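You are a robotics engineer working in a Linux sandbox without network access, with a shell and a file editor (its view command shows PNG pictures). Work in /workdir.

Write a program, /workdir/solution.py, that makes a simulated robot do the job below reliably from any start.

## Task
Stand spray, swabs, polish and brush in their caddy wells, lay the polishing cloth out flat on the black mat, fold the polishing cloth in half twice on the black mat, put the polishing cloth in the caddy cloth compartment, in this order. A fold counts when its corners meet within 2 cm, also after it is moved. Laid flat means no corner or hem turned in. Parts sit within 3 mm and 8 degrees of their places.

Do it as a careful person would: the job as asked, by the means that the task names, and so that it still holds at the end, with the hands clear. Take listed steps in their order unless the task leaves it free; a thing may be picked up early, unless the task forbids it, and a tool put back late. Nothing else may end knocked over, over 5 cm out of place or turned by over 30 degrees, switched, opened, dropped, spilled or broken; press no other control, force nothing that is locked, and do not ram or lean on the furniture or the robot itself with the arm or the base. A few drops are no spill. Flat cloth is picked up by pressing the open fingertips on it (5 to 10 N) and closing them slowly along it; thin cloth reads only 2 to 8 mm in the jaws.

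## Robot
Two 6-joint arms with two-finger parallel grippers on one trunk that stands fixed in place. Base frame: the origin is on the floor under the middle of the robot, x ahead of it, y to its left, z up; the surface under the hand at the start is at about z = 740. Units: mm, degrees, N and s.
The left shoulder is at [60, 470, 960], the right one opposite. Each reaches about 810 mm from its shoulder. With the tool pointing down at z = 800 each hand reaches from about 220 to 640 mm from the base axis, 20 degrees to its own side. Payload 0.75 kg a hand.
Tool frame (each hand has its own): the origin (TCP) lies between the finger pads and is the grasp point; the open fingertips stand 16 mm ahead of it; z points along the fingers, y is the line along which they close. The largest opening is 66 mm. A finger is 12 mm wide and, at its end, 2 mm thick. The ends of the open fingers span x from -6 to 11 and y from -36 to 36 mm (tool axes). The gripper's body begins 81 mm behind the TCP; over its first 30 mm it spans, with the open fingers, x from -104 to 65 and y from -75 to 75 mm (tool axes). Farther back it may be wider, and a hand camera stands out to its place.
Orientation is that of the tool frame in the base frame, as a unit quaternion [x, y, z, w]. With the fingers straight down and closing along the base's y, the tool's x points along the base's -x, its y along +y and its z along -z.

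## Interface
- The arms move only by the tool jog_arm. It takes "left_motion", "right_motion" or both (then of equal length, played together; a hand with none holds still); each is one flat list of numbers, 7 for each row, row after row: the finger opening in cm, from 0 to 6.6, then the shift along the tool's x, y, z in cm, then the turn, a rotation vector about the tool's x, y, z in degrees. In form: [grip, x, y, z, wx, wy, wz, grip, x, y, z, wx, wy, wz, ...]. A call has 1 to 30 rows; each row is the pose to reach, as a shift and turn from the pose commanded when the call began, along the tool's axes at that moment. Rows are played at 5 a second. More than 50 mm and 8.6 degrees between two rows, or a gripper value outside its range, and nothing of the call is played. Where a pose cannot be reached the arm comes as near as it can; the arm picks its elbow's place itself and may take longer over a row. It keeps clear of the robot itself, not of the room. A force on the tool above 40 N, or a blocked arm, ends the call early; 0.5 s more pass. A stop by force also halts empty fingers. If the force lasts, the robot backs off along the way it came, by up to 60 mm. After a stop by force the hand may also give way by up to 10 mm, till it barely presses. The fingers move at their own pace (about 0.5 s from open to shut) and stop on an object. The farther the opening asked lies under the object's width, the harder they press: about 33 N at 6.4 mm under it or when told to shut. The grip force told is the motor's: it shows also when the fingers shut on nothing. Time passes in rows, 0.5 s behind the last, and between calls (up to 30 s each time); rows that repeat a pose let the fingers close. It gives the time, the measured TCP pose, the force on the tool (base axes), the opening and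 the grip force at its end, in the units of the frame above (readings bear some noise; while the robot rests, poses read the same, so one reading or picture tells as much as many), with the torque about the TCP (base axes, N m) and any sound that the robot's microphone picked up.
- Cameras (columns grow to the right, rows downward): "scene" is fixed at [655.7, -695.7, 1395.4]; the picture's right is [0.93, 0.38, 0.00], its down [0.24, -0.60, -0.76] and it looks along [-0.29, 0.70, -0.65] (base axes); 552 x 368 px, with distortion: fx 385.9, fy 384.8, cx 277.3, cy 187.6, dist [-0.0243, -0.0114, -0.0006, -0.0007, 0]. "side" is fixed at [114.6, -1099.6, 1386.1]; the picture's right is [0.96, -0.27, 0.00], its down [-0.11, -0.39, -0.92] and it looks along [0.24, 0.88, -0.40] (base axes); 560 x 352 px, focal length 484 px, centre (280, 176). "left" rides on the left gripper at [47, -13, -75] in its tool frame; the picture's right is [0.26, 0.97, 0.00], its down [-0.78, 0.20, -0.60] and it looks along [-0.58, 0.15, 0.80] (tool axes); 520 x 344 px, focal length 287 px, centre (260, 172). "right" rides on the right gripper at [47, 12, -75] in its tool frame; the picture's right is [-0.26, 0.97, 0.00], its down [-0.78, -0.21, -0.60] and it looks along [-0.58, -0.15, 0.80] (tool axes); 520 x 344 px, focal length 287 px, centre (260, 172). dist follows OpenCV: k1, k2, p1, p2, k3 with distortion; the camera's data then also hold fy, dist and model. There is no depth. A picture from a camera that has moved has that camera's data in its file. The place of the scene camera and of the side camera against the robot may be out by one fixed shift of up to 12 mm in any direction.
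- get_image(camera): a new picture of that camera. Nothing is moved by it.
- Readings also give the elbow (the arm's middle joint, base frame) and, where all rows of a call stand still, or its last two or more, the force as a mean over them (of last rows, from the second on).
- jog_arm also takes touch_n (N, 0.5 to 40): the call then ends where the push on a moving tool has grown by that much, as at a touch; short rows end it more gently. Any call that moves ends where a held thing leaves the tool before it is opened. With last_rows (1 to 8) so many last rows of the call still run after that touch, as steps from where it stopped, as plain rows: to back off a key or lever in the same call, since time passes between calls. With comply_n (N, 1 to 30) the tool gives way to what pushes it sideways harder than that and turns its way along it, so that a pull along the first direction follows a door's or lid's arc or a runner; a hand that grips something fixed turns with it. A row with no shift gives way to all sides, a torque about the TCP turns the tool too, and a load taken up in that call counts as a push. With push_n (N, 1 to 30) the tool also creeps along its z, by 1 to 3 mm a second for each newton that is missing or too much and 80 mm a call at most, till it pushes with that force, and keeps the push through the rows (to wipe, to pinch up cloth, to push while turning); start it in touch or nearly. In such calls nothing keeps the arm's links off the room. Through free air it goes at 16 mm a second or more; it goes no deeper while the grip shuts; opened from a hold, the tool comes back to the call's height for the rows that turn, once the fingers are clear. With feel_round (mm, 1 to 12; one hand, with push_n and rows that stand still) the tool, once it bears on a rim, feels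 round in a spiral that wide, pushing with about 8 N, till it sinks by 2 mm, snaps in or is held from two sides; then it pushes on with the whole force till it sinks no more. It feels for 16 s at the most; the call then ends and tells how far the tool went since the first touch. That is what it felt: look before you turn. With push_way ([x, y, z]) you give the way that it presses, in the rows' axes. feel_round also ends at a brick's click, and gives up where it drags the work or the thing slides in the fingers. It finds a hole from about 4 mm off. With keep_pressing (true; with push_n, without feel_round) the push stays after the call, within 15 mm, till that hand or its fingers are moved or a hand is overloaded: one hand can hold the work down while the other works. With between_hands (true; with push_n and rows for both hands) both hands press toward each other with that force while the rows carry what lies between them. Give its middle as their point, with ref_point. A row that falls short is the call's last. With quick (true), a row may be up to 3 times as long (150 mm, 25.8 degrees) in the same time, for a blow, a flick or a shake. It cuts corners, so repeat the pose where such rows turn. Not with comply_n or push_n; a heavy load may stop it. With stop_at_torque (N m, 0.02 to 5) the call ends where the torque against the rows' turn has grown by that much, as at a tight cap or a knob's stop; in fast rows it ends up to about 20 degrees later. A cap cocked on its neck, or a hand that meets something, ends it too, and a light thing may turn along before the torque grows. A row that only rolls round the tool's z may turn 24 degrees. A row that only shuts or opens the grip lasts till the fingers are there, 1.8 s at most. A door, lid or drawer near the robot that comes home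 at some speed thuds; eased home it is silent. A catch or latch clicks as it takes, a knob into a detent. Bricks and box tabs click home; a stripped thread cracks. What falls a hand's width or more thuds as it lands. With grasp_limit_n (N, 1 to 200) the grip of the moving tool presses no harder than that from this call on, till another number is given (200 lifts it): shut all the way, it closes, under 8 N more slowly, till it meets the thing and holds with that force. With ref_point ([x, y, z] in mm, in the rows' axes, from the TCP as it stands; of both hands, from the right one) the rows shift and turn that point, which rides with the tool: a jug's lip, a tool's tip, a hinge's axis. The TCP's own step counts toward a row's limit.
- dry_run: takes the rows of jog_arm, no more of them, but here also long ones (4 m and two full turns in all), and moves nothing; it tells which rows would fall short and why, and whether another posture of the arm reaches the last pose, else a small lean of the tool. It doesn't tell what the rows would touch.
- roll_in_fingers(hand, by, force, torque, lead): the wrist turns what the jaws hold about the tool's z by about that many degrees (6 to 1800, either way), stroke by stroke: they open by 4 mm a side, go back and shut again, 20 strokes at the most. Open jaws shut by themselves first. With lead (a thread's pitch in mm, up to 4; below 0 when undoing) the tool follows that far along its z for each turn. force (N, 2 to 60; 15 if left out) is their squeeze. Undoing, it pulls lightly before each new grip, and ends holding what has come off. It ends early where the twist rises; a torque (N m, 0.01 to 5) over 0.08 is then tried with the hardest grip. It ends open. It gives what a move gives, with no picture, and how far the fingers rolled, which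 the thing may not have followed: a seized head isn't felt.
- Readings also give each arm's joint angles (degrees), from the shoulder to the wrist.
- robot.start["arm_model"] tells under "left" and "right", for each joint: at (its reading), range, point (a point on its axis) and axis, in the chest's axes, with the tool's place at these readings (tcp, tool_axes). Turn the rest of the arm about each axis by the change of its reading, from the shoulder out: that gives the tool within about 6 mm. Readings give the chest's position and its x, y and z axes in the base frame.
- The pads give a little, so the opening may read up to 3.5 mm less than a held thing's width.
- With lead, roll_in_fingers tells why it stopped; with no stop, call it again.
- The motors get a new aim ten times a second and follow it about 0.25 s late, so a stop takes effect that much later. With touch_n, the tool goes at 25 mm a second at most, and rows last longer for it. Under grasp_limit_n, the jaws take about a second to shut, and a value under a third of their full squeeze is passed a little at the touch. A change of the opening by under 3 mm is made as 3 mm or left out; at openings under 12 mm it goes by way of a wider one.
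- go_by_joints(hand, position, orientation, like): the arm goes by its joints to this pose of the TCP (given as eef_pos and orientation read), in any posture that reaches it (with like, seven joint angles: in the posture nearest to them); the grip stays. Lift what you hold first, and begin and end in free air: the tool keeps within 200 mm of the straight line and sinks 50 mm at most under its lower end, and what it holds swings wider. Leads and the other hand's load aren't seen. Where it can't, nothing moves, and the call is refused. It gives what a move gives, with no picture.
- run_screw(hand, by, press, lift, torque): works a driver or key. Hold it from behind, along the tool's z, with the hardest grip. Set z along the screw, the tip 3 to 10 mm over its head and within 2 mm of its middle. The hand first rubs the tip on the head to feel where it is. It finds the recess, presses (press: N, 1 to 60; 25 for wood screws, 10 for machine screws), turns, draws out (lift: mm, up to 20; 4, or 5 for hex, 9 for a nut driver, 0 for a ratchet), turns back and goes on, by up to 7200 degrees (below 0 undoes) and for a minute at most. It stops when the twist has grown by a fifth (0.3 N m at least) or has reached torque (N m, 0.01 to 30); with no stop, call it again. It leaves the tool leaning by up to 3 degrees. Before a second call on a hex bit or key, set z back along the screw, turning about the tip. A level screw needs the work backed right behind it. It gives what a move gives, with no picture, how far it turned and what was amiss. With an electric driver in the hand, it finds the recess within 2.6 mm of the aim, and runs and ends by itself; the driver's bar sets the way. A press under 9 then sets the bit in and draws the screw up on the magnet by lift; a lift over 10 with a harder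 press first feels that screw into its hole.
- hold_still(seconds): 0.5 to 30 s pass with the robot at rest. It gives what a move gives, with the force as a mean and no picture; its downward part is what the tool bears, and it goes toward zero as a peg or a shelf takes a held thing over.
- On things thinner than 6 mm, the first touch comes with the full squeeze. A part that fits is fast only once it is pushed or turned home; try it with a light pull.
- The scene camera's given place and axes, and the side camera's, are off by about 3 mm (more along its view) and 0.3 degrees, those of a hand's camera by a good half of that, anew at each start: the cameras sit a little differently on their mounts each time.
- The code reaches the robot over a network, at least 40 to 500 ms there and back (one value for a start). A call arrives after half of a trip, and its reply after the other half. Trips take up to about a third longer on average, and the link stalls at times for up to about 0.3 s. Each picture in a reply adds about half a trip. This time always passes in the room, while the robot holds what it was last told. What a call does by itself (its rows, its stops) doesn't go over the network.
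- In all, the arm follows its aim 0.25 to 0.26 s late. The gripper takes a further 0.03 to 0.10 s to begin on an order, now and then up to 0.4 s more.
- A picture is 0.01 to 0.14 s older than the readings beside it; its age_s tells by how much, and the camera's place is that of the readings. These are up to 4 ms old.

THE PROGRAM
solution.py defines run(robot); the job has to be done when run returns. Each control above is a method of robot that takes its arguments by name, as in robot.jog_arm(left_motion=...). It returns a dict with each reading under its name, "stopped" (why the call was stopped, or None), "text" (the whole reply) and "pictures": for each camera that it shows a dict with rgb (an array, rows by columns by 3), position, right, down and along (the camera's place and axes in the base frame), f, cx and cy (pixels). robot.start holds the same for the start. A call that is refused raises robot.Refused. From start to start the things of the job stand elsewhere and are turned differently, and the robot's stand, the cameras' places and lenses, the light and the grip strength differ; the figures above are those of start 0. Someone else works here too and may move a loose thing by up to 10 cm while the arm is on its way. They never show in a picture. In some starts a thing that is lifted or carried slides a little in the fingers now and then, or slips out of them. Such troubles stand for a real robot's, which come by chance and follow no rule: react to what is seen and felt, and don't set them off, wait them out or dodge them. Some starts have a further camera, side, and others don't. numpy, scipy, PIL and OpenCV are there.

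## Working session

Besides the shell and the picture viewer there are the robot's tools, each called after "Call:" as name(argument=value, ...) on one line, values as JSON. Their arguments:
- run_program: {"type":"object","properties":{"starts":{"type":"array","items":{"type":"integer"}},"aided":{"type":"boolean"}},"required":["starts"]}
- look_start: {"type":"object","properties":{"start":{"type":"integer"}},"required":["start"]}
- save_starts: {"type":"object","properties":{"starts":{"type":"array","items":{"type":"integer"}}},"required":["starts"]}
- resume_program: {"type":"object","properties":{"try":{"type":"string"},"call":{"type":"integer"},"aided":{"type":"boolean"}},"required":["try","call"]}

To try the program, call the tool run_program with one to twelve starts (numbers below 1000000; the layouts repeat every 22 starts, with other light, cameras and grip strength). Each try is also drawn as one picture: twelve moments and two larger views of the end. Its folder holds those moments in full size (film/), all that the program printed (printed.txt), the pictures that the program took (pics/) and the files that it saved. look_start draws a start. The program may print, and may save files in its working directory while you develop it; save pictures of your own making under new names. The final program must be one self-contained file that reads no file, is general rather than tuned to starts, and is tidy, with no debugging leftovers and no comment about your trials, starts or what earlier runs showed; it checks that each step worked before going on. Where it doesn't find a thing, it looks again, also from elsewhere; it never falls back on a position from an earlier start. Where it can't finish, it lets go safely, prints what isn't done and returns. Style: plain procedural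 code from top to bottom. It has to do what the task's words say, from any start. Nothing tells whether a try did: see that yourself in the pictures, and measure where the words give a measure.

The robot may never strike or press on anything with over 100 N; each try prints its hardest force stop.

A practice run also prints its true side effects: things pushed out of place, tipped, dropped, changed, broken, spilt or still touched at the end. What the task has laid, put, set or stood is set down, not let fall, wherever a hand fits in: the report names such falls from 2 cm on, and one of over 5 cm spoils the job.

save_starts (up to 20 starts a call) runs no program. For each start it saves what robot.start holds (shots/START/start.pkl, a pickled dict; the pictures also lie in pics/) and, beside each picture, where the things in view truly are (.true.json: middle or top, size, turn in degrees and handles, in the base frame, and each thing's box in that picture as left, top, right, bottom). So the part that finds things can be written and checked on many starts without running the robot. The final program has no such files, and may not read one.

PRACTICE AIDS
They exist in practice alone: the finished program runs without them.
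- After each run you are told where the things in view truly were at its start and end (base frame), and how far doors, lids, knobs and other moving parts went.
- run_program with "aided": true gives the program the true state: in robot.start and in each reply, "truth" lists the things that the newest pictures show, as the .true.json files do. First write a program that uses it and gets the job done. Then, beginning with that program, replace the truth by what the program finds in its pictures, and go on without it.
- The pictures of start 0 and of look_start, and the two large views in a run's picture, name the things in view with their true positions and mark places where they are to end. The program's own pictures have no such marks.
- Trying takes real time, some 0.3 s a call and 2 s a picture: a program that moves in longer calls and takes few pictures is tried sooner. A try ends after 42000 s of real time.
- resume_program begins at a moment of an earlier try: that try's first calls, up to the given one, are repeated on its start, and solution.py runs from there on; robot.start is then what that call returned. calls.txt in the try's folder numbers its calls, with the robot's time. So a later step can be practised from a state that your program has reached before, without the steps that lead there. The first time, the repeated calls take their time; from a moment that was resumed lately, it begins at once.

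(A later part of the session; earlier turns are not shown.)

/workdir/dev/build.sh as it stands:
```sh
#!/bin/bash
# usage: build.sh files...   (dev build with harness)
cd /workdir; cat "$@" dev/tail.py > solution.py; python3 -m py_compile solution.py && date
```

```bash
cd /workdir && cat src/c_hands.py src/z_main.py dev/v.py dev/common.py dev/b.sh
```

```text
# ---------------------------------------------------------------- handling cloth
# A grip is the place of the fingertips on the table with the tool's yaw and lean: (xy, yaw, lean).

# balls that enclose a hand: middle in the tool's frame, and radius
HAND_BALLS = np.array([(-80, 0, -112, 30), (0, -40, -95, 34), (0, 40, -95, 34), (45, 0, -85, 20),
                       (0, 0, -150, 45), (0, 0, -200, 45), (0, 0, -40, 26)], float)
PLATFORM_FRONT, PLATFORM_TOP = 173.0, 848.0
SIGN = {"left": 1, "right": -1}


def hand_gap(first, second):
    a, b = (p + HAND_BALLS[:, :3] @ axes.T for p, axes in (first, second))
    return (norm(a[:, None] - b) - HAND_BALLS[:, 3] - HAND_BALLS[:, 3:]).min()


def room_between(goals):
    """The free room between the hands at their (position, axes), both truly and as the robot reads them."""
    return min(hand_gap(*goals.values()), hand_gap(*(as_read(hand, *goal) for hand, goal in goals.items())))


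def tip_pose(grip, height=0.0):
    """The tool pose whose lowest fingertip edge is this high over the grip's place."""
    xy, yaw, lean = grip
    axes = tool_axes(yaw, lean)
    return at(xy, TABLE + height) - TIP * axes[:, 2] - np.interp(lean, [-0.15, 0.15], [-6, 9]) * axes[:, 0], axes


def clear_of_room(p, axes, lowest=CADDY_TOP):
    """The hand's body keeps off the robot's platform and the caddy, and elsewhere well above lowest."""
    middles, radii = p + HAND_BALLS[:-1, :3] @ axes.T, HAND_BALLS[:-1, 3:]
    over_caddy = (np.abs(to_frame(frame("caddy"), middles)) < CADDY_HALF + radii).all(1)
    x, _, z = (middles - radii).T
    return (z > np.where(x < PLATFORM_FRONT, PLATFORM_TOP, np.where(over_caddy, CADDY_TOP, lowest) + 12)).all()


def grip_options(hand, xy, yaws, turn=0.0, end=None):
    """The grips at a place that the hand reaches and can then turn on its way to end, each with a cost."""
    outward = heading(xy - SHOULDER[hand][:2])
    later = outward if end is None else heading(end - SHOULDER[hand][:2])
    options = []
    for yaw in outward + wrap(np.asarray(yaws) - outward):
        twist = max(abs(yaw - outward), abs(yaw + turn - later))
        for lean in np.radians(np.arange(-28, 41, 4)) if twist < 2.4 else []:
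            poses = [tip_pose((xy, yaw, lean), height) for height in (0, 50)]
            if all(reachable(hand, *goal) for goal in poses) and clear_of_room(*poses[0]):
                options.append((abs(lean) + lean ** 2 + 0.05 * twist ** 2, (xy, yaw, lean)))
    return sorted(options, key=lambda option: option[0])


def best_grips(options, room=17.0):
    """The cheapest grips of one or two hands that leave this room between them, or None."""
    for choice in sorted(product(*options.values()), key=lambda choice: sum(cost for cost, _ in choice)):
        grips = {hand: grip for hand, (_, grip) in zip(options, choice)}
        if len(grips) == 1 or room_between({hand: tip_pose(grip) for hand, grip in grips.items()}) > room:
            return grips
    return None


def tipped(axes, way, angle):
    """Tips the fingers towards the heading way."""
    return rot(angle * np.array([np.sin(way), -np.cos(way), 0])) @ axes


def air_pose(hand, grip, height, way=None, roll=0.0):
    """Holds the fingertips over a grip's place, tipped towards the heading way by roll, or as reach demands."""
    p, axes = tip_pose(grip, height)
    tip, outward = p + TIP * axes[:, 2], heading(p - SHOULDER[hand])
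    way = outward if way is None else way
    limits = -0.6, max(0.6, roll + 0.1)
    tips = (tipped(tipped(axes, way, np.clip(angle, *limits)), outward, abs(angle - np.clip(angle, *limits)))
            for angle in sorted(np.arange(-1.48, 1.5, 0.04), key=lambda angle: abs(angle - roll)))
    poses = ((tip - TIP * option[:, 2], option) for option in tips)
    return next((goal for goal in poses if reachable(hand, *goal) and (height > 60 or clear_of_room(*goal, TABLE))), (p, axes))


def shifted(grips, shift):
    return {hand: (xy + shift, yaw, lean) for hand, (xy, yaw, lean) in grips.items()}


def between(first, last, share):
    """Grips part of the way from first to last; the line between two hands turns rather than shortens."""
    middles = [np.mean([grip[0] for grip in grips.values()], 0) for grips in (first, last)]
    grips = {}
    for hand in first:
        a, b = first[hand][0] - middles[0], last[hand][0] - middles[1]
        arm = direction(heading(a) + share * wrap(heading(b) - heading(a))) * (norm(a) + share * (norm(b) - norm(a)))
        grips[hand] = (middles[0] + share * (middles[1] - middles[0]) + arm,
                       *(u + share * (v - u) for u, v in zip(first[hand][1:], last[hand][1:])))
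    return grips


def lower(goals, slope=UP):
    """Takes the hands down a slope to their (position, axes) while working off the sideways error."""
    drop = max(pose(hand)[0][2] - goal[0][2] for hand, goal in goals.items())
    for height in np.linspace(drop, 0, int(max(drop, 0) / 7) + 2)[1:]:
        for hand in goals:
            rebase(hand, 0.7, 0.4)
        move({hand: [(p + height * slope, axes)] for hand, (p, axes) in goals.items()}, 45 * norm(slope))


def press(hand, force):
    """Presses the fingertips down; they stay pressed until the hand is moved."""
    play({hand: [(*aim(hand), S.opening[hand])] * 10}, push_n=force,
         push_way=[float(v) for v in -S.command[hand][1][2]])


def work_fingers(hands, opening, force, anchor=np.zeros(3)):
    """Slowly takes the pressing fingertips to an opening; the finger on the side of anchor stays where it is."""
    for _ in range(3):
        count = int(max(abs(grip_width(hand) - opening) for hand in hands) / 4.5) + 2
        rows = {hand: [(aim(hand)[0] + anchor * (grip_width(hand) - width) / 2, aim(hand)[1], width)
                       for width in [*np.linspace(grip_width(hand), opening, count)[1:], opening]] for hand in hands}
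        if not play(rows, **({"push_n": force} if force else {})):
            break


def hover(cloth, grips, opening, radius):
    """Brings the fingertips over their places, after a look at the outline within a radius of each.

    Returns the poses just above the cloth, or None if it is no longer there.
    """
    move({hand: [air_pose(hand, grip, 170), air_pose(hand, grip, 115)] for hand, grip in grips.items()},
         openings={hand: opening for hand in grips})
    shifts = {hand: sight_shift(look(hand), cloth, grip[0], radius) for hand, grip in grips.items()}
    dbg("shifts", shifts)
    if any(shift is None for shift in shifts.values()):
        return None
    goals = {hand: tip_pose((xy + shifts[hand], yaw, lean), 6) for hand, (xy, yaw, lean) in grips.items()}
    move({hand: [(p + 35 * UP, axes)] for hand, (p, axes) in goals.items()})
    return goals


def touch_down(goals, force):
    lower(goals)
    for hand in goals if force else []:
        press(hand, force)
    dbg("pressed", {hand: (pose(hand)[0] - goals[hand][0], S.opening[hand] and snap(hand) and "") for hand in goals})


def rise(goals, height, speed=40.0):
    """Lifts pressing hands off the table, to this height above their (position, axes)."""
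    move({hand: [(aim(hand)[0] + height * UP, aim(hand)[1])] for hand in goals}, speed)
    for hand in goals:
        rebase(hand, 0.8, 0.3)
    move({hand: [(p + height * UP, axes)] for hand, (p, axes) in goals.items()}, speed)


def pinch(cloth, grips, opening, radius, force=7.0, thickest=5.0, anchor=np.zeros(3)):
    """Presses the open fingertips on the cloth and closes them along it; tells whether every hand holds it."""
    def holds():
        return all(0.7 < grip_width(hand) < thickest for hand in grips)

    goals = hover(cloth, grips, opening, radius)
    if not goals:
        return False
    touch_down(goals, force)
    work_fingers(grips, 0.0, force, anchor)
    goals = {hand: (p + anchor * opening / 2, axes) for hand, (p, axes) in goals.items()}
    if max(map(grip_width, grips)) > thickest:
        dbg("thick", [grip_width(hand) for hand in grips])
        play({hand: [(*aim(hand), 0.0)] * 10 for hand in grips})
    dbg("shut", [grip_width(hand) for hand in grips])
    if not holds():
        work_fingers(grips, opening + 6, force)
    rise(goals, 28)
    return holds()


def plan_ridge(first, last):
    """The left hand's pose over its grip first that lets the right hand come nearest, and that one's grips up to last."""
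    (spine, left_yaw, _), (hem, yaw, _) = first, last
    way = at(unit(hem - spine), 0)
    tip = at(spine, TABLE + V["H"]) + 3 * way
    leaned = [rot(roll * way) @ tipped(tool_axes(left_yaw), heading(way), angle)
              for roll, angle in product((0, 0.15, -0.15, 0.3), np.arange(0.8, 0.2, -0.04))]
    raised = [(tip - TIP * axes[:, 2], axes) for axes in leaned]
    raised = [goal for goal in raised if reachable("left", *goal) and clear_of_room(*goal, TABLE)]

    def beside(lefts, xy):
        return next(((left, grip) for (_, grip), left in product(grip_options("right", xy, [yaw]), lefts)
                     if room_between({"left": left, "right": tip_pose(grip, V["h"] + V["lift"])}) > V["room"]), None)

    for xy in np.linspace(spine + V["near"] * way[:2], hem, 16):
        if choice := beside(raised, xy):
            return choice[0], [found[1] for xy in np.linspace(xy, hem, V["count"])[:-1] if (found := beside(choice[:1], xy))] + [last]
    return tip_pose(first, V["H"]), [last]


def pinch_both_layers(cloth, grips):
    """The left hand lifts a spine into a ridge, and the right hand carries this on, pinch by pinch, to the open edge.

    So both layers bend at the same place. Tells whether both hands hold.
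    """
    goals = hover(cloth, grips, V["first"], 170)
    if not goals:
        return False
    seen = {hand: shifted(grips, (goals[hand][0] - tip_pose(grips[hand])[0])[:2])[hand] for hand in HANDS}
    raised, stations = plan_ridge(*seen.values())
    go("right", aim("right")[0] + 25 * at(unit(seen["right"][0] - seen["left"][0]), -0.6))
    goals = {"left": goals["left"]}
    touch_down(goals, 6.0)
    work_fingers(goals, 0.0, 6.0)
    widths = [grip_width("left")]
    held = 0.7 < grip_width("left") < 9.5
    if held:
        rise(goals, V["H"] - 6)
        goals["left"] = raised
        go("left", *raised, 40)
        settle(goals, 2.5, 2)
        dbg("TRY tip", int(np.degrees(np.arccos(-goals["left"][1][2, 2]))), [(int(norm(xy - seen["left"][0])), int(np.degrees(lean))) for xy, _, lean in stations], mism())
        for grip in stations:
            right = {"right": tip_pose(grip, V["h"])}
            go("right", *tip_pose(grip, V["h"] + V["lift"] + 2), 80, V["open"])
            lower(right)
            settle(right)
            dbg("air", pose("right")[0] - right["right"][0], snap("right") and "")
            work_fingers(right, 0.0 if grip is stations[-1] else V["shut"], 0)
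            dbg("step", grip_width("right"), snap("right") and "", mism())
            widths.append(grip_width("right"))
            if grip is not stations[-1]:
                rise(right, V["lift"])
                work_fingers(right, V["open"], 0)
        goals.update(right)
        held = 2.7 < grip_width("right") < 9.5
    dbg("TRY walk", widths, mism())
    if not held:
        goals = {hand: tip_pose(seen[hand], 6) for hand in goals}
        lower(goals)
        work_fingers(goals, 20.0, 0)
        for hand in goals:
            press(hand, 5.0)
        work_fingers(goals, 62.0, 5.0)
        rise(goals, 28)
    return held


def slide(goals, ways):
    """Slides the pressing fingertips along level ways until they have truly got to their (position, axes)."""
    for _ in range(6):
        gaps = {hand: max((p - pose(hand)[0]) @ ways[hand], 0) for hand, (p, _) in goals.items()}
        if max(gaps.values()) < 1.2:
            break
        move({hand: [(aim(hand)[0] + gap * ways[hand], aim(hand)[1])] for hand, gap in gaps.items()}, 15)


def carry(stations, way, speed):
    """Takes the holding hands through stations of (grips, height, roll towards the heading way)."""
    move({hand: [air_pose(hand, grips[hand], height, way, roll) for grips, height, roll in stations]
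          for hand in stations[0][0]}, speed)
    for hand in stations[0][0]:
        rebase(hand, 0.5, 0.3)


def drag_lay(grips, ends, way, path):
    """Lifts pinched cloth till it hangs, and lays it out behind the hands as they come back against the heading way.

    The path holds their distances from the ends, their heights and their rolls.
    """
    reach, top, _ = path[0]
    above = shifted(ends, min(reach, 210) * direction(way))
    carry([(grips, top / 2, 0), (grips, top, 0)], way, 90)
    carry([(between(grips, above, share), top, 0) for share in (0.25, 0.5, 0.75, 1)], way, 90)
    for index, (distance, height, roll) in enumerate(path):
        distance = next((d for d in range(distance, distance - 60, -10) if all(
            reachable(hand, *air_pose(hand, grip, height, way)) for hand, grip in shifted(ends, d * direction(way)).items())), distance)
        carry([(shifted(ends, distance * direction(way)), height, roll)], way, 80)
        if index == 0:
            S.reading = S.robot.hold_still(seconds=1)
        if index in (0, len(path) - 1): dbg("hang" if index == 0 else "lay", [grip_width(hand) for hand in grips], mism(way))


def let_go(ends, way, height=7.0, roll=0.35):
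    """Lowers the pinched cloth, opens the fingers and draws them back."""
    goals = {hand: air_pose(hand, grip, height, way, roll) for hand, grip in ends.items()}
    lower(goals)
    work_fingers(ends, 24.0, 0)
    backs = {hand: 30 * axes[:, 2] * reachable(hand, p - 20 * axes[:, 2], axes) for hand, (p, axes) in goals.items()}
    move({hand: [(at(p - backs[hand], p[2] + 42), axes)] for hand, (p, axes) in goals.items()}, 60)


def smooth_out(ends, inward):
    """Sets a pinched hem down and spreads it out.

    The fingertips land moving towards the heading inward, so that the hem stays behind instead of turning under.
    """
    sweep = 14 * at(direction(inward), 0)
    goals = {hand: tip_pose(grip, 5.0) for hand, grip in shifted(ends, sweep[:2]).items()}
    lower(goals, UP - sweep / 22)
    work_fingers(ends, 16.0, 0)
    for hand in ends:
        press(hand, 6.0)
    dbg("down", mism())
    work_fingers(ends, 56.0, 6.0)
    rise(goals, 50, 80)


# ---------------------------------------------------------------- the job

def set_down():
    """Lowers whatever a hand still holds till it bears on something, and lets go of it."""
    for hand in HANDS:
        if S.opening[hand] < 1 and grip_width(hand) > 0.7:
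            creep(hand, at(pose(hand)[0], TABLE + TIP + 8), aim(hand)[1], 6, free_above=np.inf)
            set_grip(hand, min(grip_width(hand) + 22, OPEN))


def run(robot):
    begin(robot); variant(STARTS.index(START))
    try:
        park(*HANDS)
        find_mat()
        find_caddy()
        for name in BOTTLES:
            stand_bottle(name)
        fold_and_stow_cloth()
    except (Unfinished, robot.Refused) as reason:
        set_down()
        undone = [name for name in BOTTLES if name not in S.filled] + ["polishing cloth"]
        print(f"Not done: {', '.join(undone)} ({reason})")
    park(*HANDS)
STARTS=[110+k for k in (0,1,2,4,6,8,10,11,12,16,18,5)]
def variant(k):
    V.update(steps=9,redo=0,redo1=0,by='spine',wide=8,inset=11.0,spine=7.0,square=30,first=[35.0,60.0][k%2],H=[28,18][k%2],count=[3,4][k//2%2],
             open=40.0,h=[12,9,15][k//4],lift=[8,5,12][k//4],near=40,room=22,shut=3.0)
    dbg('variant',{k:V[k] for k in ('first','count','h','lift')})
def stop_here(history,cloth,box): return history[-1:] in (['fold2'],['miss'])
def run(robot):
    begin(robot); variant(STARTS.index(START))
    park(*HANDS); find_mat(); find_caddy(); snap('scene')
    near={n:truth(TRUE[n]) and (np.abs(to_frame(frame('mat'),truth(TRUE[n])['centre']))<MAT_HALF+45).all() for n in BOTTLES}
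    for n in BOTTLES:
        if near[n]: stand_bottle(n)
    fold_and_stow_cloth()


import os
START=int(os.getcwd().split('start')[-1].split('_')[0]) if 'start' in os.getcwd() else 0
V={}
def mism(way=None):
    snap('scene'); t=truth('polishing')
    if not t: return ''
    c=np.array(t['own_corners']); d=lambda i,j:int(norm(c[i]-c[j]))
    out='D%d,%d,%d,%d,%d,%d top%d'%(d(0,3),d(1,2),d(0,1),d(3,2),d(0,2),d(1,3),t['top_z']-740)
    if way is not None:
        l=np.c_[to_frame(np.r_[c[:,:2].mean(0),way],c),c[:,2]-740]; out+=' '+''.join('(%d,%d,%d)'%tuple(np.round(p)) for p in l)
    return out
def true_corner(p,r=25):
    t=truth('polishing')
    if not t: return ''
    d=norm(np.array(t['own_corners'])[:,:2]-p); return 'c%d:%d'%(d.argmin(),d.min()) if d.min()<r else ''
def report(history,cloth,box):
    I=lambda v:','.join('%d'%round(x) for x in v); m=mism(box.yaw if cloth.share<0.56 and history[-1:] and history[-1][:4] in('fold','stow') else None); t=truth('polishing')
    dbg('SEE',(history or ['-'])[-1],'s%.2f'%cloth.share,'%dx%d'%(box.depth,box.width),'S'+I(box.sides),'d'+I(box.dents),'h%d'%box.hollow,'o%.2f'%t['lies_open'] if t else '',m,'|',np.degrees(box.yaw),to_frame(frame('mat'),cloth.middle),tcloth())
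def local(xy,way):
    snap('scene'); t=truth('polishing')
    if not t: return ''
    c=np.array(t['own_corners']); return ''.join('(%d,%d,%d)'%tuple(np.round(p)) for p in np.c_[to_frame(np.r_[xy,way],c),c[:,2]-740])
def stop_here(*a): return False
cd /workdir; dev/build.sh src/a_core.py src/b_bottles.py src/c_see.py src/c_hands.py src/d_cloth.py src/z_main.py dev/common.py ${1:-dev/v.py}
```

```bash
cd /workdir && cat src/a_core.py
```

```text
"""Stands four bottles in their caddy wells, then spreads, folds and stows the polishing cloth.

Lengths are in mm and angles in radians unless a name says otherwise. Poses are true poses in the
base frame: the arms' joint offsets are estimated from the edges of the mat and the caddy.
"""
from itertools import permutations, product
from types import SimpleNamespace

import cv2
import numpy as np
from scipy.ndimage import gaussian_filter1d, map_coordinates, maximum_filter1d
from scipy.spatial.transform import Rotation

HANDS = ("left", "right")
UP = np.array([0.0, 0.0, 1.0])
TABLE = 740.0
OPEN = 66.0
TIP = 16.0
SHOULDER = {"left": np.array([60.0, 470.0, 960.0]), "right": np.array([60.0, -470.0, 960.0])}
UPPER_ARM = np.array([59.55, 0.0, 300.0])
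FOREARM = 300.0
WRIST_TO_TCP = 200.0
REACH = 588.0
TRUNK_FRONT, TRUNK_SIDE, TRUNK_TOP = 226.0, 300.0, 1045.0
HAND_CAMERA = {"left": (np.array([47.0, -13.0, -75.0]), np.array([-0.577, 0.154, 0.802])),
               "right": (np.array([47.0, 13.0, -75.0]), np.array([-0.577, -0.154, 0.802]))}

MAT_HALF = np.array([235.0, 198.0])
CADDY_HALF = np.array([102.0, 142.0])
CADDY_TOP = TABLE + 26.0
CADDY_FLOOR = TABLE + 4.0
COMPARTMENT = np.array([0.0, -40.0])
# x, y and radius of each well in the caddy's frame
WELLS = {"spray": (73.5, 99.4, 16.35), "swabs": (23.5, 99.4, 13.45),
         "polish": (-24.3, 99.4, 12.5), "brush": (-69.15, 99.4, 9.5)}

# Layout of the estimated state: per hand six joint offsets and the camera's turn and shift,
# the scene camera's turn and shift, and x, y and yaw of the mat and of the caddy.
SLOT = {"left": slice(0, 12), "right": slice(12, 24), "scene": slice(24, 30),
        "mat": slice(30, 33), "caddy": slice(33, 36)}
HAND_SIGMA = np.r_[[0.017] * 3, [0.045] * 3, [0.003] * 3, [1.5] * 3]
STATE_SIGMA = np.r_[HAND_SIGMA, HAND_SIGMA, [0.006] * 3, [7.0] * 3, [15.0, 15.0, 0.04] * 2]
JOINT_PLAY = 0.002

S = SimpleNamespace()


class Unfinished(Exception):
    """A step could not be done."""


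# ---------------------------------------------------------------- geometry

def rot(vector):
    return Rotation.from_rotvec(vector).as_matrix()


def rotvec(matrix):
    return Rotation.from_matrix(matrix).as_rotvec()


def rz(a):
    return np.array([[np.cos(a), -np.sin(a), 0], [np.sin(a), np.cos(a), 0], [0, 0, 1]])


def ry(a):
    return np.array([[np.cos(a), 0, np.sin(a)], [0, 1, 0], [-np.sin(a), 0, np.cos(a)]])


def norm(v):
    return np.linalg.norm(v, axis=-1)


def unit(v):
    return v / (norm(v)[..., None] + 1e-9)


def heading(v):
    return np.arctan2(v[1], v[0])


def direction(a):
    return np.array([np.cos(a), np.sin(a)])


def wrap(a):
    return (a + np.pi) % (2 * np.pi) - np.pi


def ramp(value, low, high):
    return np.clip((value - low) / (high - low), 0, 1)


def at(xy, z):
    xy = np.asarray(xy, float)[..., :2]
    return np.concatenate([xy, np.broadcast_to(z, xy.shape[:-1])[..., None]], -1)


def from_frame(frame, xy):
    return np.asarray(xy, float) @ rz(frame[2])[:2, :2].T + frame[:2]


def to_frame(frame, xy):
    return (np.asarray(xy, float)[..., :2] - frame[:2]) @ rz(frame[2])[:2, :2]


def frame(body):
    return S.x[SLOT[body]]


def tool_axes(yaw, lean=0.0):
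    """Fingers down, leaning towards the heading yaw and closing level, across that heading."""
    return rz(yaw) @ ry(np.pi - lean)


def leaning(hand, point, yaw, lean):
    """Fingers closing across the heading yaw, then leaning away from the shoulder."""
    outward = heading(point - SHOULDER[hand])
    return rot(lean * np.array([np.sin(outward), -np.cos(outward), 0])) @ tool_axes(yaw)


def forward(hand, q):
    upper = rz(q[0]) @ ry(q[1])
    lower = upper @ ry(q[2])
    axes = lower @ rz(q[3]) @ ry(q[4]) @ rz(q[5])
    return SHOULDER[hand] + upper @ UPPER_ARM + FOREARM * lower[:, 2] + WRIST_TO_TCP * axes[:, 2], axes


def inverse(hand, p, axes):
    wrist = p - WRIST_TO_TCP * axes[:, 2] - SHOULDER[hand]
    a, b, d = norm(UPPER_ARM), FOREARM, norm(wrist)
    slope = np.arctan2(norm(wrist[:2]), wrist[2])
    upper = slope - np.arccos(np.clip((a * a + d * d - b * b) / (2 * a * d), -1, 1))
    lower = slope + np.arccos(np.clip((b * b + d * d - a * a) / (2 * b * d), -1, 1))
    shoulder = upper - np.arctan2(UPPER_ARM[0], UPPER_ARM[2])
    rest = (rz(heading(wrist)) @ ry(lower)).T @ axes
    roll = wrap(2 * heading(rest[:, 2])) / 2
    rest = rz(-roll) @ rest
    return np.array([heading(wrist), shoulder, lower - shoulder, roll,
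                     np.arctan2(rest[0, 2], rest[2, 2]), np.arctan2(rest[1, 0], rest[1, 1])])


def reachable(hand, p, axes):
    """The pose lies well inside the arm's range and away from the stretched wrist."""
    if not 190 < norm(p - WRIST_TO_TCP * axes[:, 2] - SHOULDER[hand]) < REACH:
        return False
    q = np.degrees(inverse(hand, p, axes))
    p, axes = as_read(hand, p, axes)
    x, y, z = p - WRIST_TO_TCP * axes[:, 2]
    at_trunk = x < TRUNK_FRONT and abs(y) < TRUNK_SIDE and z < TRUNK_TOP
    return not at_trunk and q[1] < 66 and 10 < q[4] < 118 and abs(q[3]) < 70 and abs(q[5]) < 160


def offset_pose(hand, q, offsets, p, axes):
    """Carries a pose that rides on the hand along with a change of the joint angles q."""
    (p0, axes0), (p1, axes1) = forward(hand, q), forward(hand, q + offsets)
    turn = axes1 @ axes0.T
    return p1 + turn @ (p - p0), turn @ axes


# ---------------------------------------------------------------- moving the arms

def joints(hand):
    q = np.radians(S.reading[hand + "_joint angles"])[[0, 1, 3, 4, 5, 6]]
    return q * [-1, 1, 1, -1, 1, -1] if hand == "left" else q


def pose(hand):
    """Where the tool truly is."""
    axes = Rotation.from_quat(S.reading[hand + "_orientation"]).as_matrix()
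    return offset_pose(hand, joints(hand), S.x[SLOT[hand]][:6], np.array(S.reading[hand + "_eef_pos"]), axes)


def as_read(hand, p, axes):
    return offset_pose(hand, inverse(hand, p, axes), -S.x[SLOT[hand]][:6], p, axes)


def aim(hand):
    """The true pose that the present command stands for."""
    p, axes = S.command[hand]
    return offset_pose(hand, inverse(hand, p, axes), S.x[SLOT[hand]][:6], p, axes)


def rebase(hand, gain=1.0, turn_gain=0.0):
    """Takes a share of the tool's lag behind its command into the following moves."""
    p, axes = S.command[hand]
    read_axes = Rotation.from_quat(S.reading[hand + "_orientation"]).as_matrix()
    S.command[hand] = (p + gain * (np.array(S.reading[hand + "_eef_pos"]) - p),
                       rot(turn_gain * rotvec(read_axes @ axes.T)) @ axes)


def grip_width(hand):
    return S.reading[hand + "_grip_width"]


def play(rows, **options):
    """Plays rows of (position, axes, opening) for each hand; returns why it stopped, or None."""
    for first in range(0, max(map(len, rows.values())), 30):
        motions, last = {}, {}
        for hand, poses in rows.items():
            p0, axes0 = S.command[hand]
            motion = []
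            for p, axes, opening in poses[first:first + 30]:
                p, axes = as_read(hand, p, axes)
                motion += [opening / 10, *(axes0.T @ (p - p0) / 10), *np.degrees(rotvec(axes0.T @ axes))]
                last[hand] = (p, axes), opening
            motions[hand + "_motion"] = [float(v) for v in motion]
        S.reading = S.robot.jog_arm(**motions, **options)
        for hand in rows:
            S.command[hand], S.opening[hand] = last[hand]
            if S.reading["stopped"]:
                rebase(hand, 1.0, 1.0)
        if S.reading["stopped"]:
            return S.reading["stopped"]
    return None


def move(paths, speed=200.0, openings=None, **options):
    """Moves one or both hands in step along straight lines through lists of (position, axes)."""
    rows = {hand: [] for hand in paths}
    now = {hand: aim(hand) for hand in paths}
    for goals in zip(*paths.values()):
        goals = dict(zip(paths, goals))
        turns = {hand: rotvec(goals[hand][1] @ now[hand][1].T) for hand in paths}
        count = max(max(norm(goals[hand][0] - now[hand][0]) / (speed / 5), norm(turns[hand]) / 0.125)
                    for hand in paths)
        for hand, (p, axes) in now.items():
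            opening = float((openings or {}).get(hand, S.opening[hand]))
            for s in np.linspace(0, 1, int(count) + 2)[1:]:
                rows[hand].append((p + s * (goals[hand][0] - p), rot(s * turns[hand]) @ axes, opening))
        now = goals
    return play(rows, **options)


def go(hand, p, axes=None, speed=200.0, opening=None, **options):
    axes = aim(hand)[1] if axes is None else axes
    openings = None if opening is None else {hand: opening}
    return move({hand: [(np.asarray(p, float), axes)]}, speed, openings, **options)


def settle(goals, tolerance=1.5, tries=4):
    """Works off the joints' friction until each hand is at its (position, axes)."""
    for _ in range(tries):
        if all(norm(pose(hand)[0] - goal[0]) < tolerance for hand, goal in goals.items()):
            break
        for hand in goals:
            rebase(hand, 0.85, 0.5)
        move({hand: [goal] for hand, goal in goals.items()})


def set_grip(hand, opening, rows=3, **options):
    play({hand: [(*aim(hand), opening)] * rows}, **options)


def travel(hand, p, axes, clear, speed=200.0, opening=None):
    """Goes to a pose by way of the height clear."""
    p0, axes0 = aim(hand)
    path = [(at(p0, clear), axes0)] if p0[2] < clear - 5 else []
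    path += [(at(p, clear), axes)] if p[2] < clear - 5 else []
    stopped = move({hand: path + [(p, axes)]}, speed, None if opening is None else {hand: opening})
    if not stopped:
        rebase(hand, 0.4, 0.3)
    return stopped


def park(*hands):
    """Takes the empty hands back to their own sides, high above the table, and opens them."""
    paths = {}
    for hand in hands:
        p, axes = aim(hand)
        side = np.sign(SHOULDER[hand][1])
        inward = at(unit(SHOULDER[hand][:2] - p[:2]), 0) * 25 * (norm(SHOULDER[hand][:2] - p[:2]) > 500)
        paths[hand] = [(at(p + inward, max(p[2], TABLE + 160)), axes),
                       (np.array([330.0, side * 340, TABLE + 290]), tool_axes(-side * 0.45))]
    move(paths, openings={hand: OPEN for hand in hands})


# ---------------------------------------------------------------- cameras

def finger_free(hand, opening, shape):
    """The pixels of a hand camera that its fingers do not cover."""
    a = np.array([263 - 1.45 * opening, 107 - 0.36 * opening])
    b = np.array([263 + 1.40 * opening, 107 + 0.35 * opening])
    shut = OPEN - opening
    fingers = [[a + [8, -8], [0, np.interp(opening, [40, 66], [104, 84])], [0, 344],
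                [56 + 2.9 * shut, 344], a + [9, 30]],
               [b + [0, -9], [520, 208 - 0.27 * shut], [520, 344], [371 - 1.9 * shut, 344], b + [-19, 20]]]
    free = np.ones(shape, np.float32)
    for outline in fingers:
        cv2.fillPoly(free, [np.round(outline).astype(np.int32)], 0)
    return free if hand == "left" else np.ascontiguousarray(free[:, ::-1])


def make_view(name, picture):
    rgb = (picture["rgb"] * S.balance[name]).astype(np.float32)
    mean = rgb.mean(2) + 10
    view = SimpleNamespace(
        name=name, raw=picture["rgb"], rgb=rgb, light=mean, colourful=(rgb.max(2) - rgb.min(2)) / mean,
        warm=(rgb[..., 0] - rgb[..., 2]) / mean, free=np.ones(mean.shape, np.float32),
        f=np.array([picture["f"], picture.get("fy", picture["f"])]),
        centre=np.array([picture["cx"], picture["cy"]]) - 0.5, dist=picture.get("dist", np.zeros(5)),
        given=(np.array(picture["position"], float), Rotation.from_matrix(
            np.array([picture["right"], picture["down"], picture["along"]]).T).as_matrix()))
    if name in HANDS:
        view.q = joints(name)
        view.free = finger_free(name, grip_width(name), mean.shape)
        if grip_width(name) > OPEN - 1:
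            # the mounts vary, so pixels next to the grey fingers count only once they have shown a colour
            S.lit[name] = np.maximum(S.lit[name], view.free * (view.colourful > 0.45) * (mean > 100))
            view.free = np.maximum(cv2.erode(view.free, np.ones((33, 11))), cv2.erode(S.lit[name], np.ones((3, 3))))
    view.p, view.axes = camera_pose(view, S.x)
    return view


def camera_pose(view, x, play_in_joints=0.0):
    own = x[SLOT[view.name]]
    p, axes = view.given
    p, axes = p + axes @ own[-3:], axes @ rot(own[-6:-3])
    return offset_pose(view.name, view.q, own[:6] + play_in_joints, p, axes) if view.name in HANDS else (p, axes)


def project(view, points, camera=None):
    p, axes = camera or (view.p, view.axes)
    local = (points - p) @ axes
    depth = np.maximum(local[..., 2], 1.0)
    x, y = local[..., 0] / depth, local[..., 1] / depth
    k1, k2, p1, p2, k3 = view.dist
    r = np.minimum(x * x + y * y, 1.5)
    radial = 1 + r * (k1 + r * (k2 + r * k3))
    return np.stack([x * radial + 2 * p1 * x * y + p2 * (r + 2 * x * x),
                     y * radial + p1 * (r + 2 * y * y) + 2 * p2 * x * y], -1) * view.f + view.centre


def sample(image, pixels, order=1):
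    return map_coordinates(image, [pixels[..., 1], pixels[..., 0]], order=order, mode="constant")


def table_grid(centre, half, step):
    xs, ys = (np.arange(c - h, c + h + step / 2, step) for c, h in zip(centre, half))
    return np.stack(np.meshgrid(xs, ys, indexing="ij"), -1)


def view_pose(hand, target, distance, yaw=None, row=0.0):
    """The steepest reachable pose whose camera sees the target from this distance.

    row turns the line of sight from the picture's middle towards its top (radians).
    """
    place, along = HAND_CAMERA[hand]
    sight = place + distance * unit(along + row * np.array([0.78, 1.3 * -along[1], 0.6]))
    yaw = heading(target - SHOULDER[hand]) if yaw is None else yaw
    for lean in np.radians(np.arange(-24, 40, 4)):
        axes = leaning(hand, target, yaw, lean)
        if reachable(hand, target - axes @ sight, axes):
            return target - axes @ sight, axes
    return None


# ---------------------------------------------------------------- mat, caddy and self-calibration

def outline(half, step):
    """Points on a rectangle's sides, with their outward normals."""
    points, normals = [], []
    for normal in np.array([[1.0, 0], [-1, 0], [0, 1], [0, -1]]):
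        length = half @ np.abs(normal[::-1])
        for s in np.linspace(6 - length, length - 6, int(2 * length / step)):
            points.append(normal * half + s * normal[::-1])
            normals.append(normal)
    return np.array(points), np.array(normals)


def landmarks(view):
    """Edge points of mat, caddy and wells: rows of x, y, normal, z and kind (0 mat, 1 caddy, 2 well)."""
    points, normals = outline(MAT_HALF + 0.3, 10)
    rows = [np.c_[points, normals, np.full(len(points), TABLE), np.zeros(len(points))]]
    points, normals = outline(CADDY_HALF - 0.4, 7)
    wall_seen = ((to_frame(frame("caddy"), view.p) - points) * normals).sum(1) > 0
    rows.append(np.c_[points, normals, np.where(wall_seen, TABLE, CADDY_TOP), np.ones(len(points))])
    normals = direction(np.arange(24) * np.pi / 12).T
    for name, (x, y, radius) in WELLS.items():
        if name not in S.filled:
            rows.append(np.c_[[x, y] + radius * normals, normals, np.full(24, CADDY_TOP), np.full(24, 2)])
    return np.vstack(rows if S.caddy_known else rows[:1])


def landmark_points(marks, x, shift=0.0):
    xy = marks[:, :2] + shift
    return at(np.where(marks[:, 5:] == 0, from_frame(x[SLOT["mat"]], xy), from_frame(x[SLOT["caddy"]], xy)),
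              marks[:, 4])


def landmark_pixels(view, marks, x, camera):
    """The landmarks' pixels and their outward normals in the picture."""
    pixels = project(view, landmark_points(marks, x), camera)
    along = project(view, landmark_points(marks, x, marks[:, [3, 2]] * [-1, 1]), camera) - pixels
    return pixels, unit(along[:, ::-1] * [-1, 1])


def strongest_step(profiles, allowed, offsets, least):
    """Sub-pixel place of the best rising step in each profile (sampled at half pixels)."""
    rise = np.where(allowed, profiles[:, 8:-4] - profiles[:, 4:-8], 0)
    offsets = offsets[6:-6]
    peak = (rise >= np.roll(rise, 1, 1)) & (rise >= np.roll(rise, -1, 1))
    score = peak * np.minimum(rise, 3 * least + 0.2 * rise) * (1 - 0.5 * (offsets / offsets[-1]) ** 2)
    best = score[:, 1:-1].argmax(1) + 1
    rows = np.arange(len(rise))
    a, b, c = rise[rows, best - 1], rise[rows, best], rise[rows, best + 1]
    found = (score[rows, best] > least) & (a > 0) & (c > 0)
    return found, offsets[best] + 0.5 * np.clip((a - c) / (2 * (a - 2 * b + c) - 1e-6), -0.5, 0.5)


def measure_landmarks(view, marks, x, camera, span):
    """Searches across each edge; returns which could be seen, which were found, and where."""
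    pixels, normals = landmark_pixels(view, marks, x, camera)
    offsets = np.arange(-span - 3, span + 3.1, 0.5)
    lines = pixels[:, None] + normals[:, None] * offsets[:, None]
    kind = marks[:, 5:]
    red, light = sample(view.rgb[..., 0], lines), sample(view.light, lines)
    profiles = np.where(kind == 0, red, np.where(kind == 1, red - sample(view.rgb[..., 2], lines), 2 * light))
    free, grey = sample(view.free, lines) > 0.99, sample(view.colourful, lines) < 0.35
    outside = np.where(kind == 2, grey[:, 12:] & (light[:, 12:] < 190), sample(view.warm, lines)[:, 10:-2] > 0.15)
    found, shift = strongest_step(profiles, free[:, :-12] & free[:, 12:] & grey[:, :-12] & outside, offsets, 15)
    return free.all(1), found, pixels + normals * shift[:, None], normals


def jacobian(function, x, steps):
    base = function(x)
    return base, np.array([(function(x + step) - base) / step.sum() for step in np.diag(steps)]).T


def robust_fit(residual, x, prior, covariance, noise, outlier, rounds=3):
    """Gauss-Newton fit with a Gaussian prior; returns the estimate and its covariance."""
    information = np.linalg.inv(covariance)
    steps = 0.01 * np.sqrt(np.diag(covariance))
    for _ in range(rounds):
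        r, slope = jacobian(residual, x, steps)
        weighted = slope.T / (1 + (r / outlier) ** 2) / noise ** 2
        hessian = weighted @ slope + information
        x = x - np.linalg.solve(hessian, weighted @ r + information @ (x - prior))
    return x, np.linalg.inv(hessian)


def coarse_turn(view, marks):
    """The turn of a hand camera that best lays the landmarks on the picture's edges."""
    pixels, normals = landmark_pixels(view, marks, S.x, None)
    near = (np.abs(pixels - view.centre) < view.centre + 60).all(1) & (marks[:, 5] < 2)
    points, normals = landmark_points(marks, S.x)[near][::2], normals[near][::2]
    pivot = forward(view.name, view.q)[0]
    steps = np.radians(np.arange(-9, 9.1, 1.0))
    turns = np.stack(np.meshgrid(steps, steps, steps), -1).reshape(-1, 3)
    pixels = project(view, (points - pivot) @ rot(turns) + pivot)
    colour = cv2.GaussianBlur(np.clip(view.warm, 0.1, 0.4) / 0.3, (0, 0), 2)
    grey = cv2.GaussianBlur((view.colourful < 0.3).astype(np.float32), (0, 0), 2)
    inner, outer = pixels - 3 * normals, pixels + 3 * normals
    fit = (sample(colour, outer, 0) - sample(colour, inner, 0)) * sample(grey, inner, 0) - 0.1
    score = (fit * sample(view.free, inner, 0) * sample(view.free, outer, 0)).sum(1) - 10 * norm(turns)
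    turn = rot(turns[score.argmax()])
    return pivot + turn @ (view.p - pivot), turn @ view.axes


def calibrate(view):
    """Refines the state and the view's pose from the edges in it; notes which share of them fits."""
    marks = landmarks(view)
    size = len(S.x)
    prior = np.r_[S.x, np.zeros(6)]
    covariance = np.diag(np.r_[np.zeros(size), np.full(6, JOINT_PLAY ** 2)])
    covariance[:size, :size] = S.covariance
    camera, spans = (view.p, view.axes), (7, 4, 2.5)
    if view.name not in S.calibrated:
        camera, spans = coarse_turn(view, marks) if view.name in HANDS else camera, (12, 7, 4, 2.5)
    x = prior
    for span in spans:
        seen, found, pixels, normals = measure_landmarks(view, marks, x, camera, span)

        def residual(v):
            predicted = project(view, landmark_points(marks[found], v), camera_pose(view, v, v[size:]))
            return ((predicted - pixels[found]) * normals[found]).sum(1)

        if span == 12:
            x, _ = robust_fit(residual, x, prior, covariance, 4.0, 100.0, 2)
        x, fitted = robust_fit(residual, x, prior, covariance, span / 3, span / 5)
        camera = camera_pose(view, x, x[size:])
    good = found.copy()
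    good[found] = np.abs(residual(x)) < 1.0
    view.hits = [int((good & (marks[:, 5] == kind)).sum()) for kind in range(3)]
    view.expected = [int((seen & (marks[:, 5] == kind)).sum()) for kind in range(3)]
    view.surprise = (x - prior) @ np.linalg.solve(covariance, x - prior)
    view.fits = good.sum() >= max(15, 0.3 * seen.sum()) and view.surprise < 60
    if not view.fits and sum(view.expected) > 20: dbg("cal", view.name, view.hits, view.expected, view.surprise, view.fits)
    if view.fits:
        S.x, S.covariance = x[:size], fitted[:size, :size]
        view.p, view.axes = camera
        S.calibrated.add(view.name)
        if not S.caddy_known:
            balance_white(view)
    return view


def balance_white(view):
    """Takes the mat's grey as the camera's neutral colour."""
    pixels = project(view, at(from_frame(frame("mat"), table_grid((0, 0), MAT_HALF - 15, 10)), TABLE))
    pixels = pixels[(sample(view.free, pixels) > 0.99) & (sample(view.colourful, pixels) < 0.35)]
    if len(pixels) > 50:
        grey = np.array([np.median(sample(view.rgb[..., k], pixels)) for k in range(3)])
        S.balance[view.name] = S.balance[view.name] * grey.mean() / grey


def snap(name):
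    return make_view(name, S.robot.get_image(camera=name)["pictures"][name])


def look(name):
    return calibrate(snap(name))


def search_body(views, body):
    """Finds the mat or the caddy as a grey rectangle in coloured surroundings; returns pose and score."""
    step = 4.0
    grid = table_grid((500, 50), (480, 640), step)
    half, z = (MAT_HALF, TABLE) if body == "mat" else (CADDY_HALF, CADDY_TOP - 10)
    total = sum(sample(view.free * np.clip((view.colourful - 0.3) / 0.1, -1, 1), project(view, at(grid, z)))
                for view in views)
    colour = np.clip(total, -1, 1).astype(np.float32)
    offsets = table_grid((0, 0), [step * int(norm(half) / step + 8)] * 2, step)
    best = (-np.inf, None)
    for yaw in np.radians(np.arange(-30, 31, 2)):
        beyond = (np.abs(to_frame(np.array([0, 0, yaw]), offsets)) - half).max(-1)
        kernel = 1.0 * ((beyond > 0) & (beyond < 16)) - 1.0 * ((beyond < 0) & (beyond > -16)) - 0.05 * (beyond < 0)
        score = cv2.filter2D(colour, -1, (kernel / np.abs(kernel).sum()).astype(np.float32),
                             borderType=cv2.BORDER_CONSTANT)
        i, j = np.unravel_index(score.argmax(), score.shape)
        if score[i, j] > best[0]:
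            best = (score[i, j], np.r_[grid[i, j], yaw])
    return best[1], best[0]


def loosen(body, place, yaw):
    """Widens the uncertainty of a body that may have moved."""
    S.covariance[SLOT[body], SLOT[body]] += np.diag(np.array([place, place, yaw]) ** 2)


def snap_at(hand, target, distance, yaw=None, row=0.0):
    """Takes a hand's camera to where it sees the target, or a place nearer to its shoulder."""
    inward = at(unit(SHOULDER[hand][:2] - target[:2]), 0)
    for shift in (0, 40, -40, 80, -80, 120, 160, 200, 260):
        goal = view_pose(hand, target + shift * inward, distance, yaw, row)
        if goal:
            travel(hand, *goal, clear=TABLE + 170)
            break
    return snap(hand)


def find_mat():
    """Finds the mat, and calibrates the cameras on its corners."""
    views = [snap("scene")]
    for attempt in range(2):
        S.x[SLOT["mat"]] = search_body(views, "mat")[0]
        if calibrate(views[0]).fits:
            break
        views = [snap("scene")] + [snap_at(hand, at((450, SHOULDER[hand][1] / 5), TABLE), 420) for hand in HANDS]
        park(*HANDS)
    for hand in HANDS:
        side = np.sign(SHOULDER[hand][1])
        for xy, distance, turn in (((-170, 150), 330, 0.0), ((130, 150), 400, 0.5), ((-170, 150), 260, -0.7)):
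            target = at(from_frame(frame("mat"), np.multiply(xy, [1, side])), TABLE)
            calibrate(snap_at(hand, target, distance, heading(target - SHOULDER[hand]) + side * turn))
        park(hand)
        if hand not in S.calibrated:
            raise Unfinished("the black mat was not found")


def find_caddy():
    """Finds the caddy beside the mat from three places above it."""
    S.caddy_known = False
    for distance in (380, 440):
        views = [snap_at("left", at(from_frame(frame("mat"), xy), TABLE), distance, row=row)
                 for xy, row in (((-60, 260), 0.1), ((60, 350), 0.25), ((-40, 430), 0.1))]
        S.x[SLOT["caddy"]], score = search_body(views, "caddy")
        S.covariance[SLOT["caddy"]] = S.covariance[:, SLOT["caddy"]] = 0
        loosen("caddy", 8, 0.04)
        S.caddy_known = True
        dbg("caddy", frame("caddy"), score, truth("disc") and truth("disc")["centre"])
        if sum(calibrate(view).hits[1] for view in views) > 50:
            return
        S.caddy_known = False
    raise Unfinished("the caddy was not found")


def begin(robot):
    S.robot, S.reading = robot, robot.start
    S.x, S.covariance = np.zeros(len(STATE_SIGMA)), np.diag(STATE_SIGMA ** 2)
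    S.command = {hand: pose(hand) for hand in HANDS}
    S.opening = {hand: OPEN for hand in HANDS}
    S.balance = {name: np.ones(3) for name in (*HANDS, "scene")}
    S.lit = dict.fromkeys(HANDS, 0)
    S.calibrated, S.filled, S.bottles, S.caddy_known = set(), set(), {}, False
```

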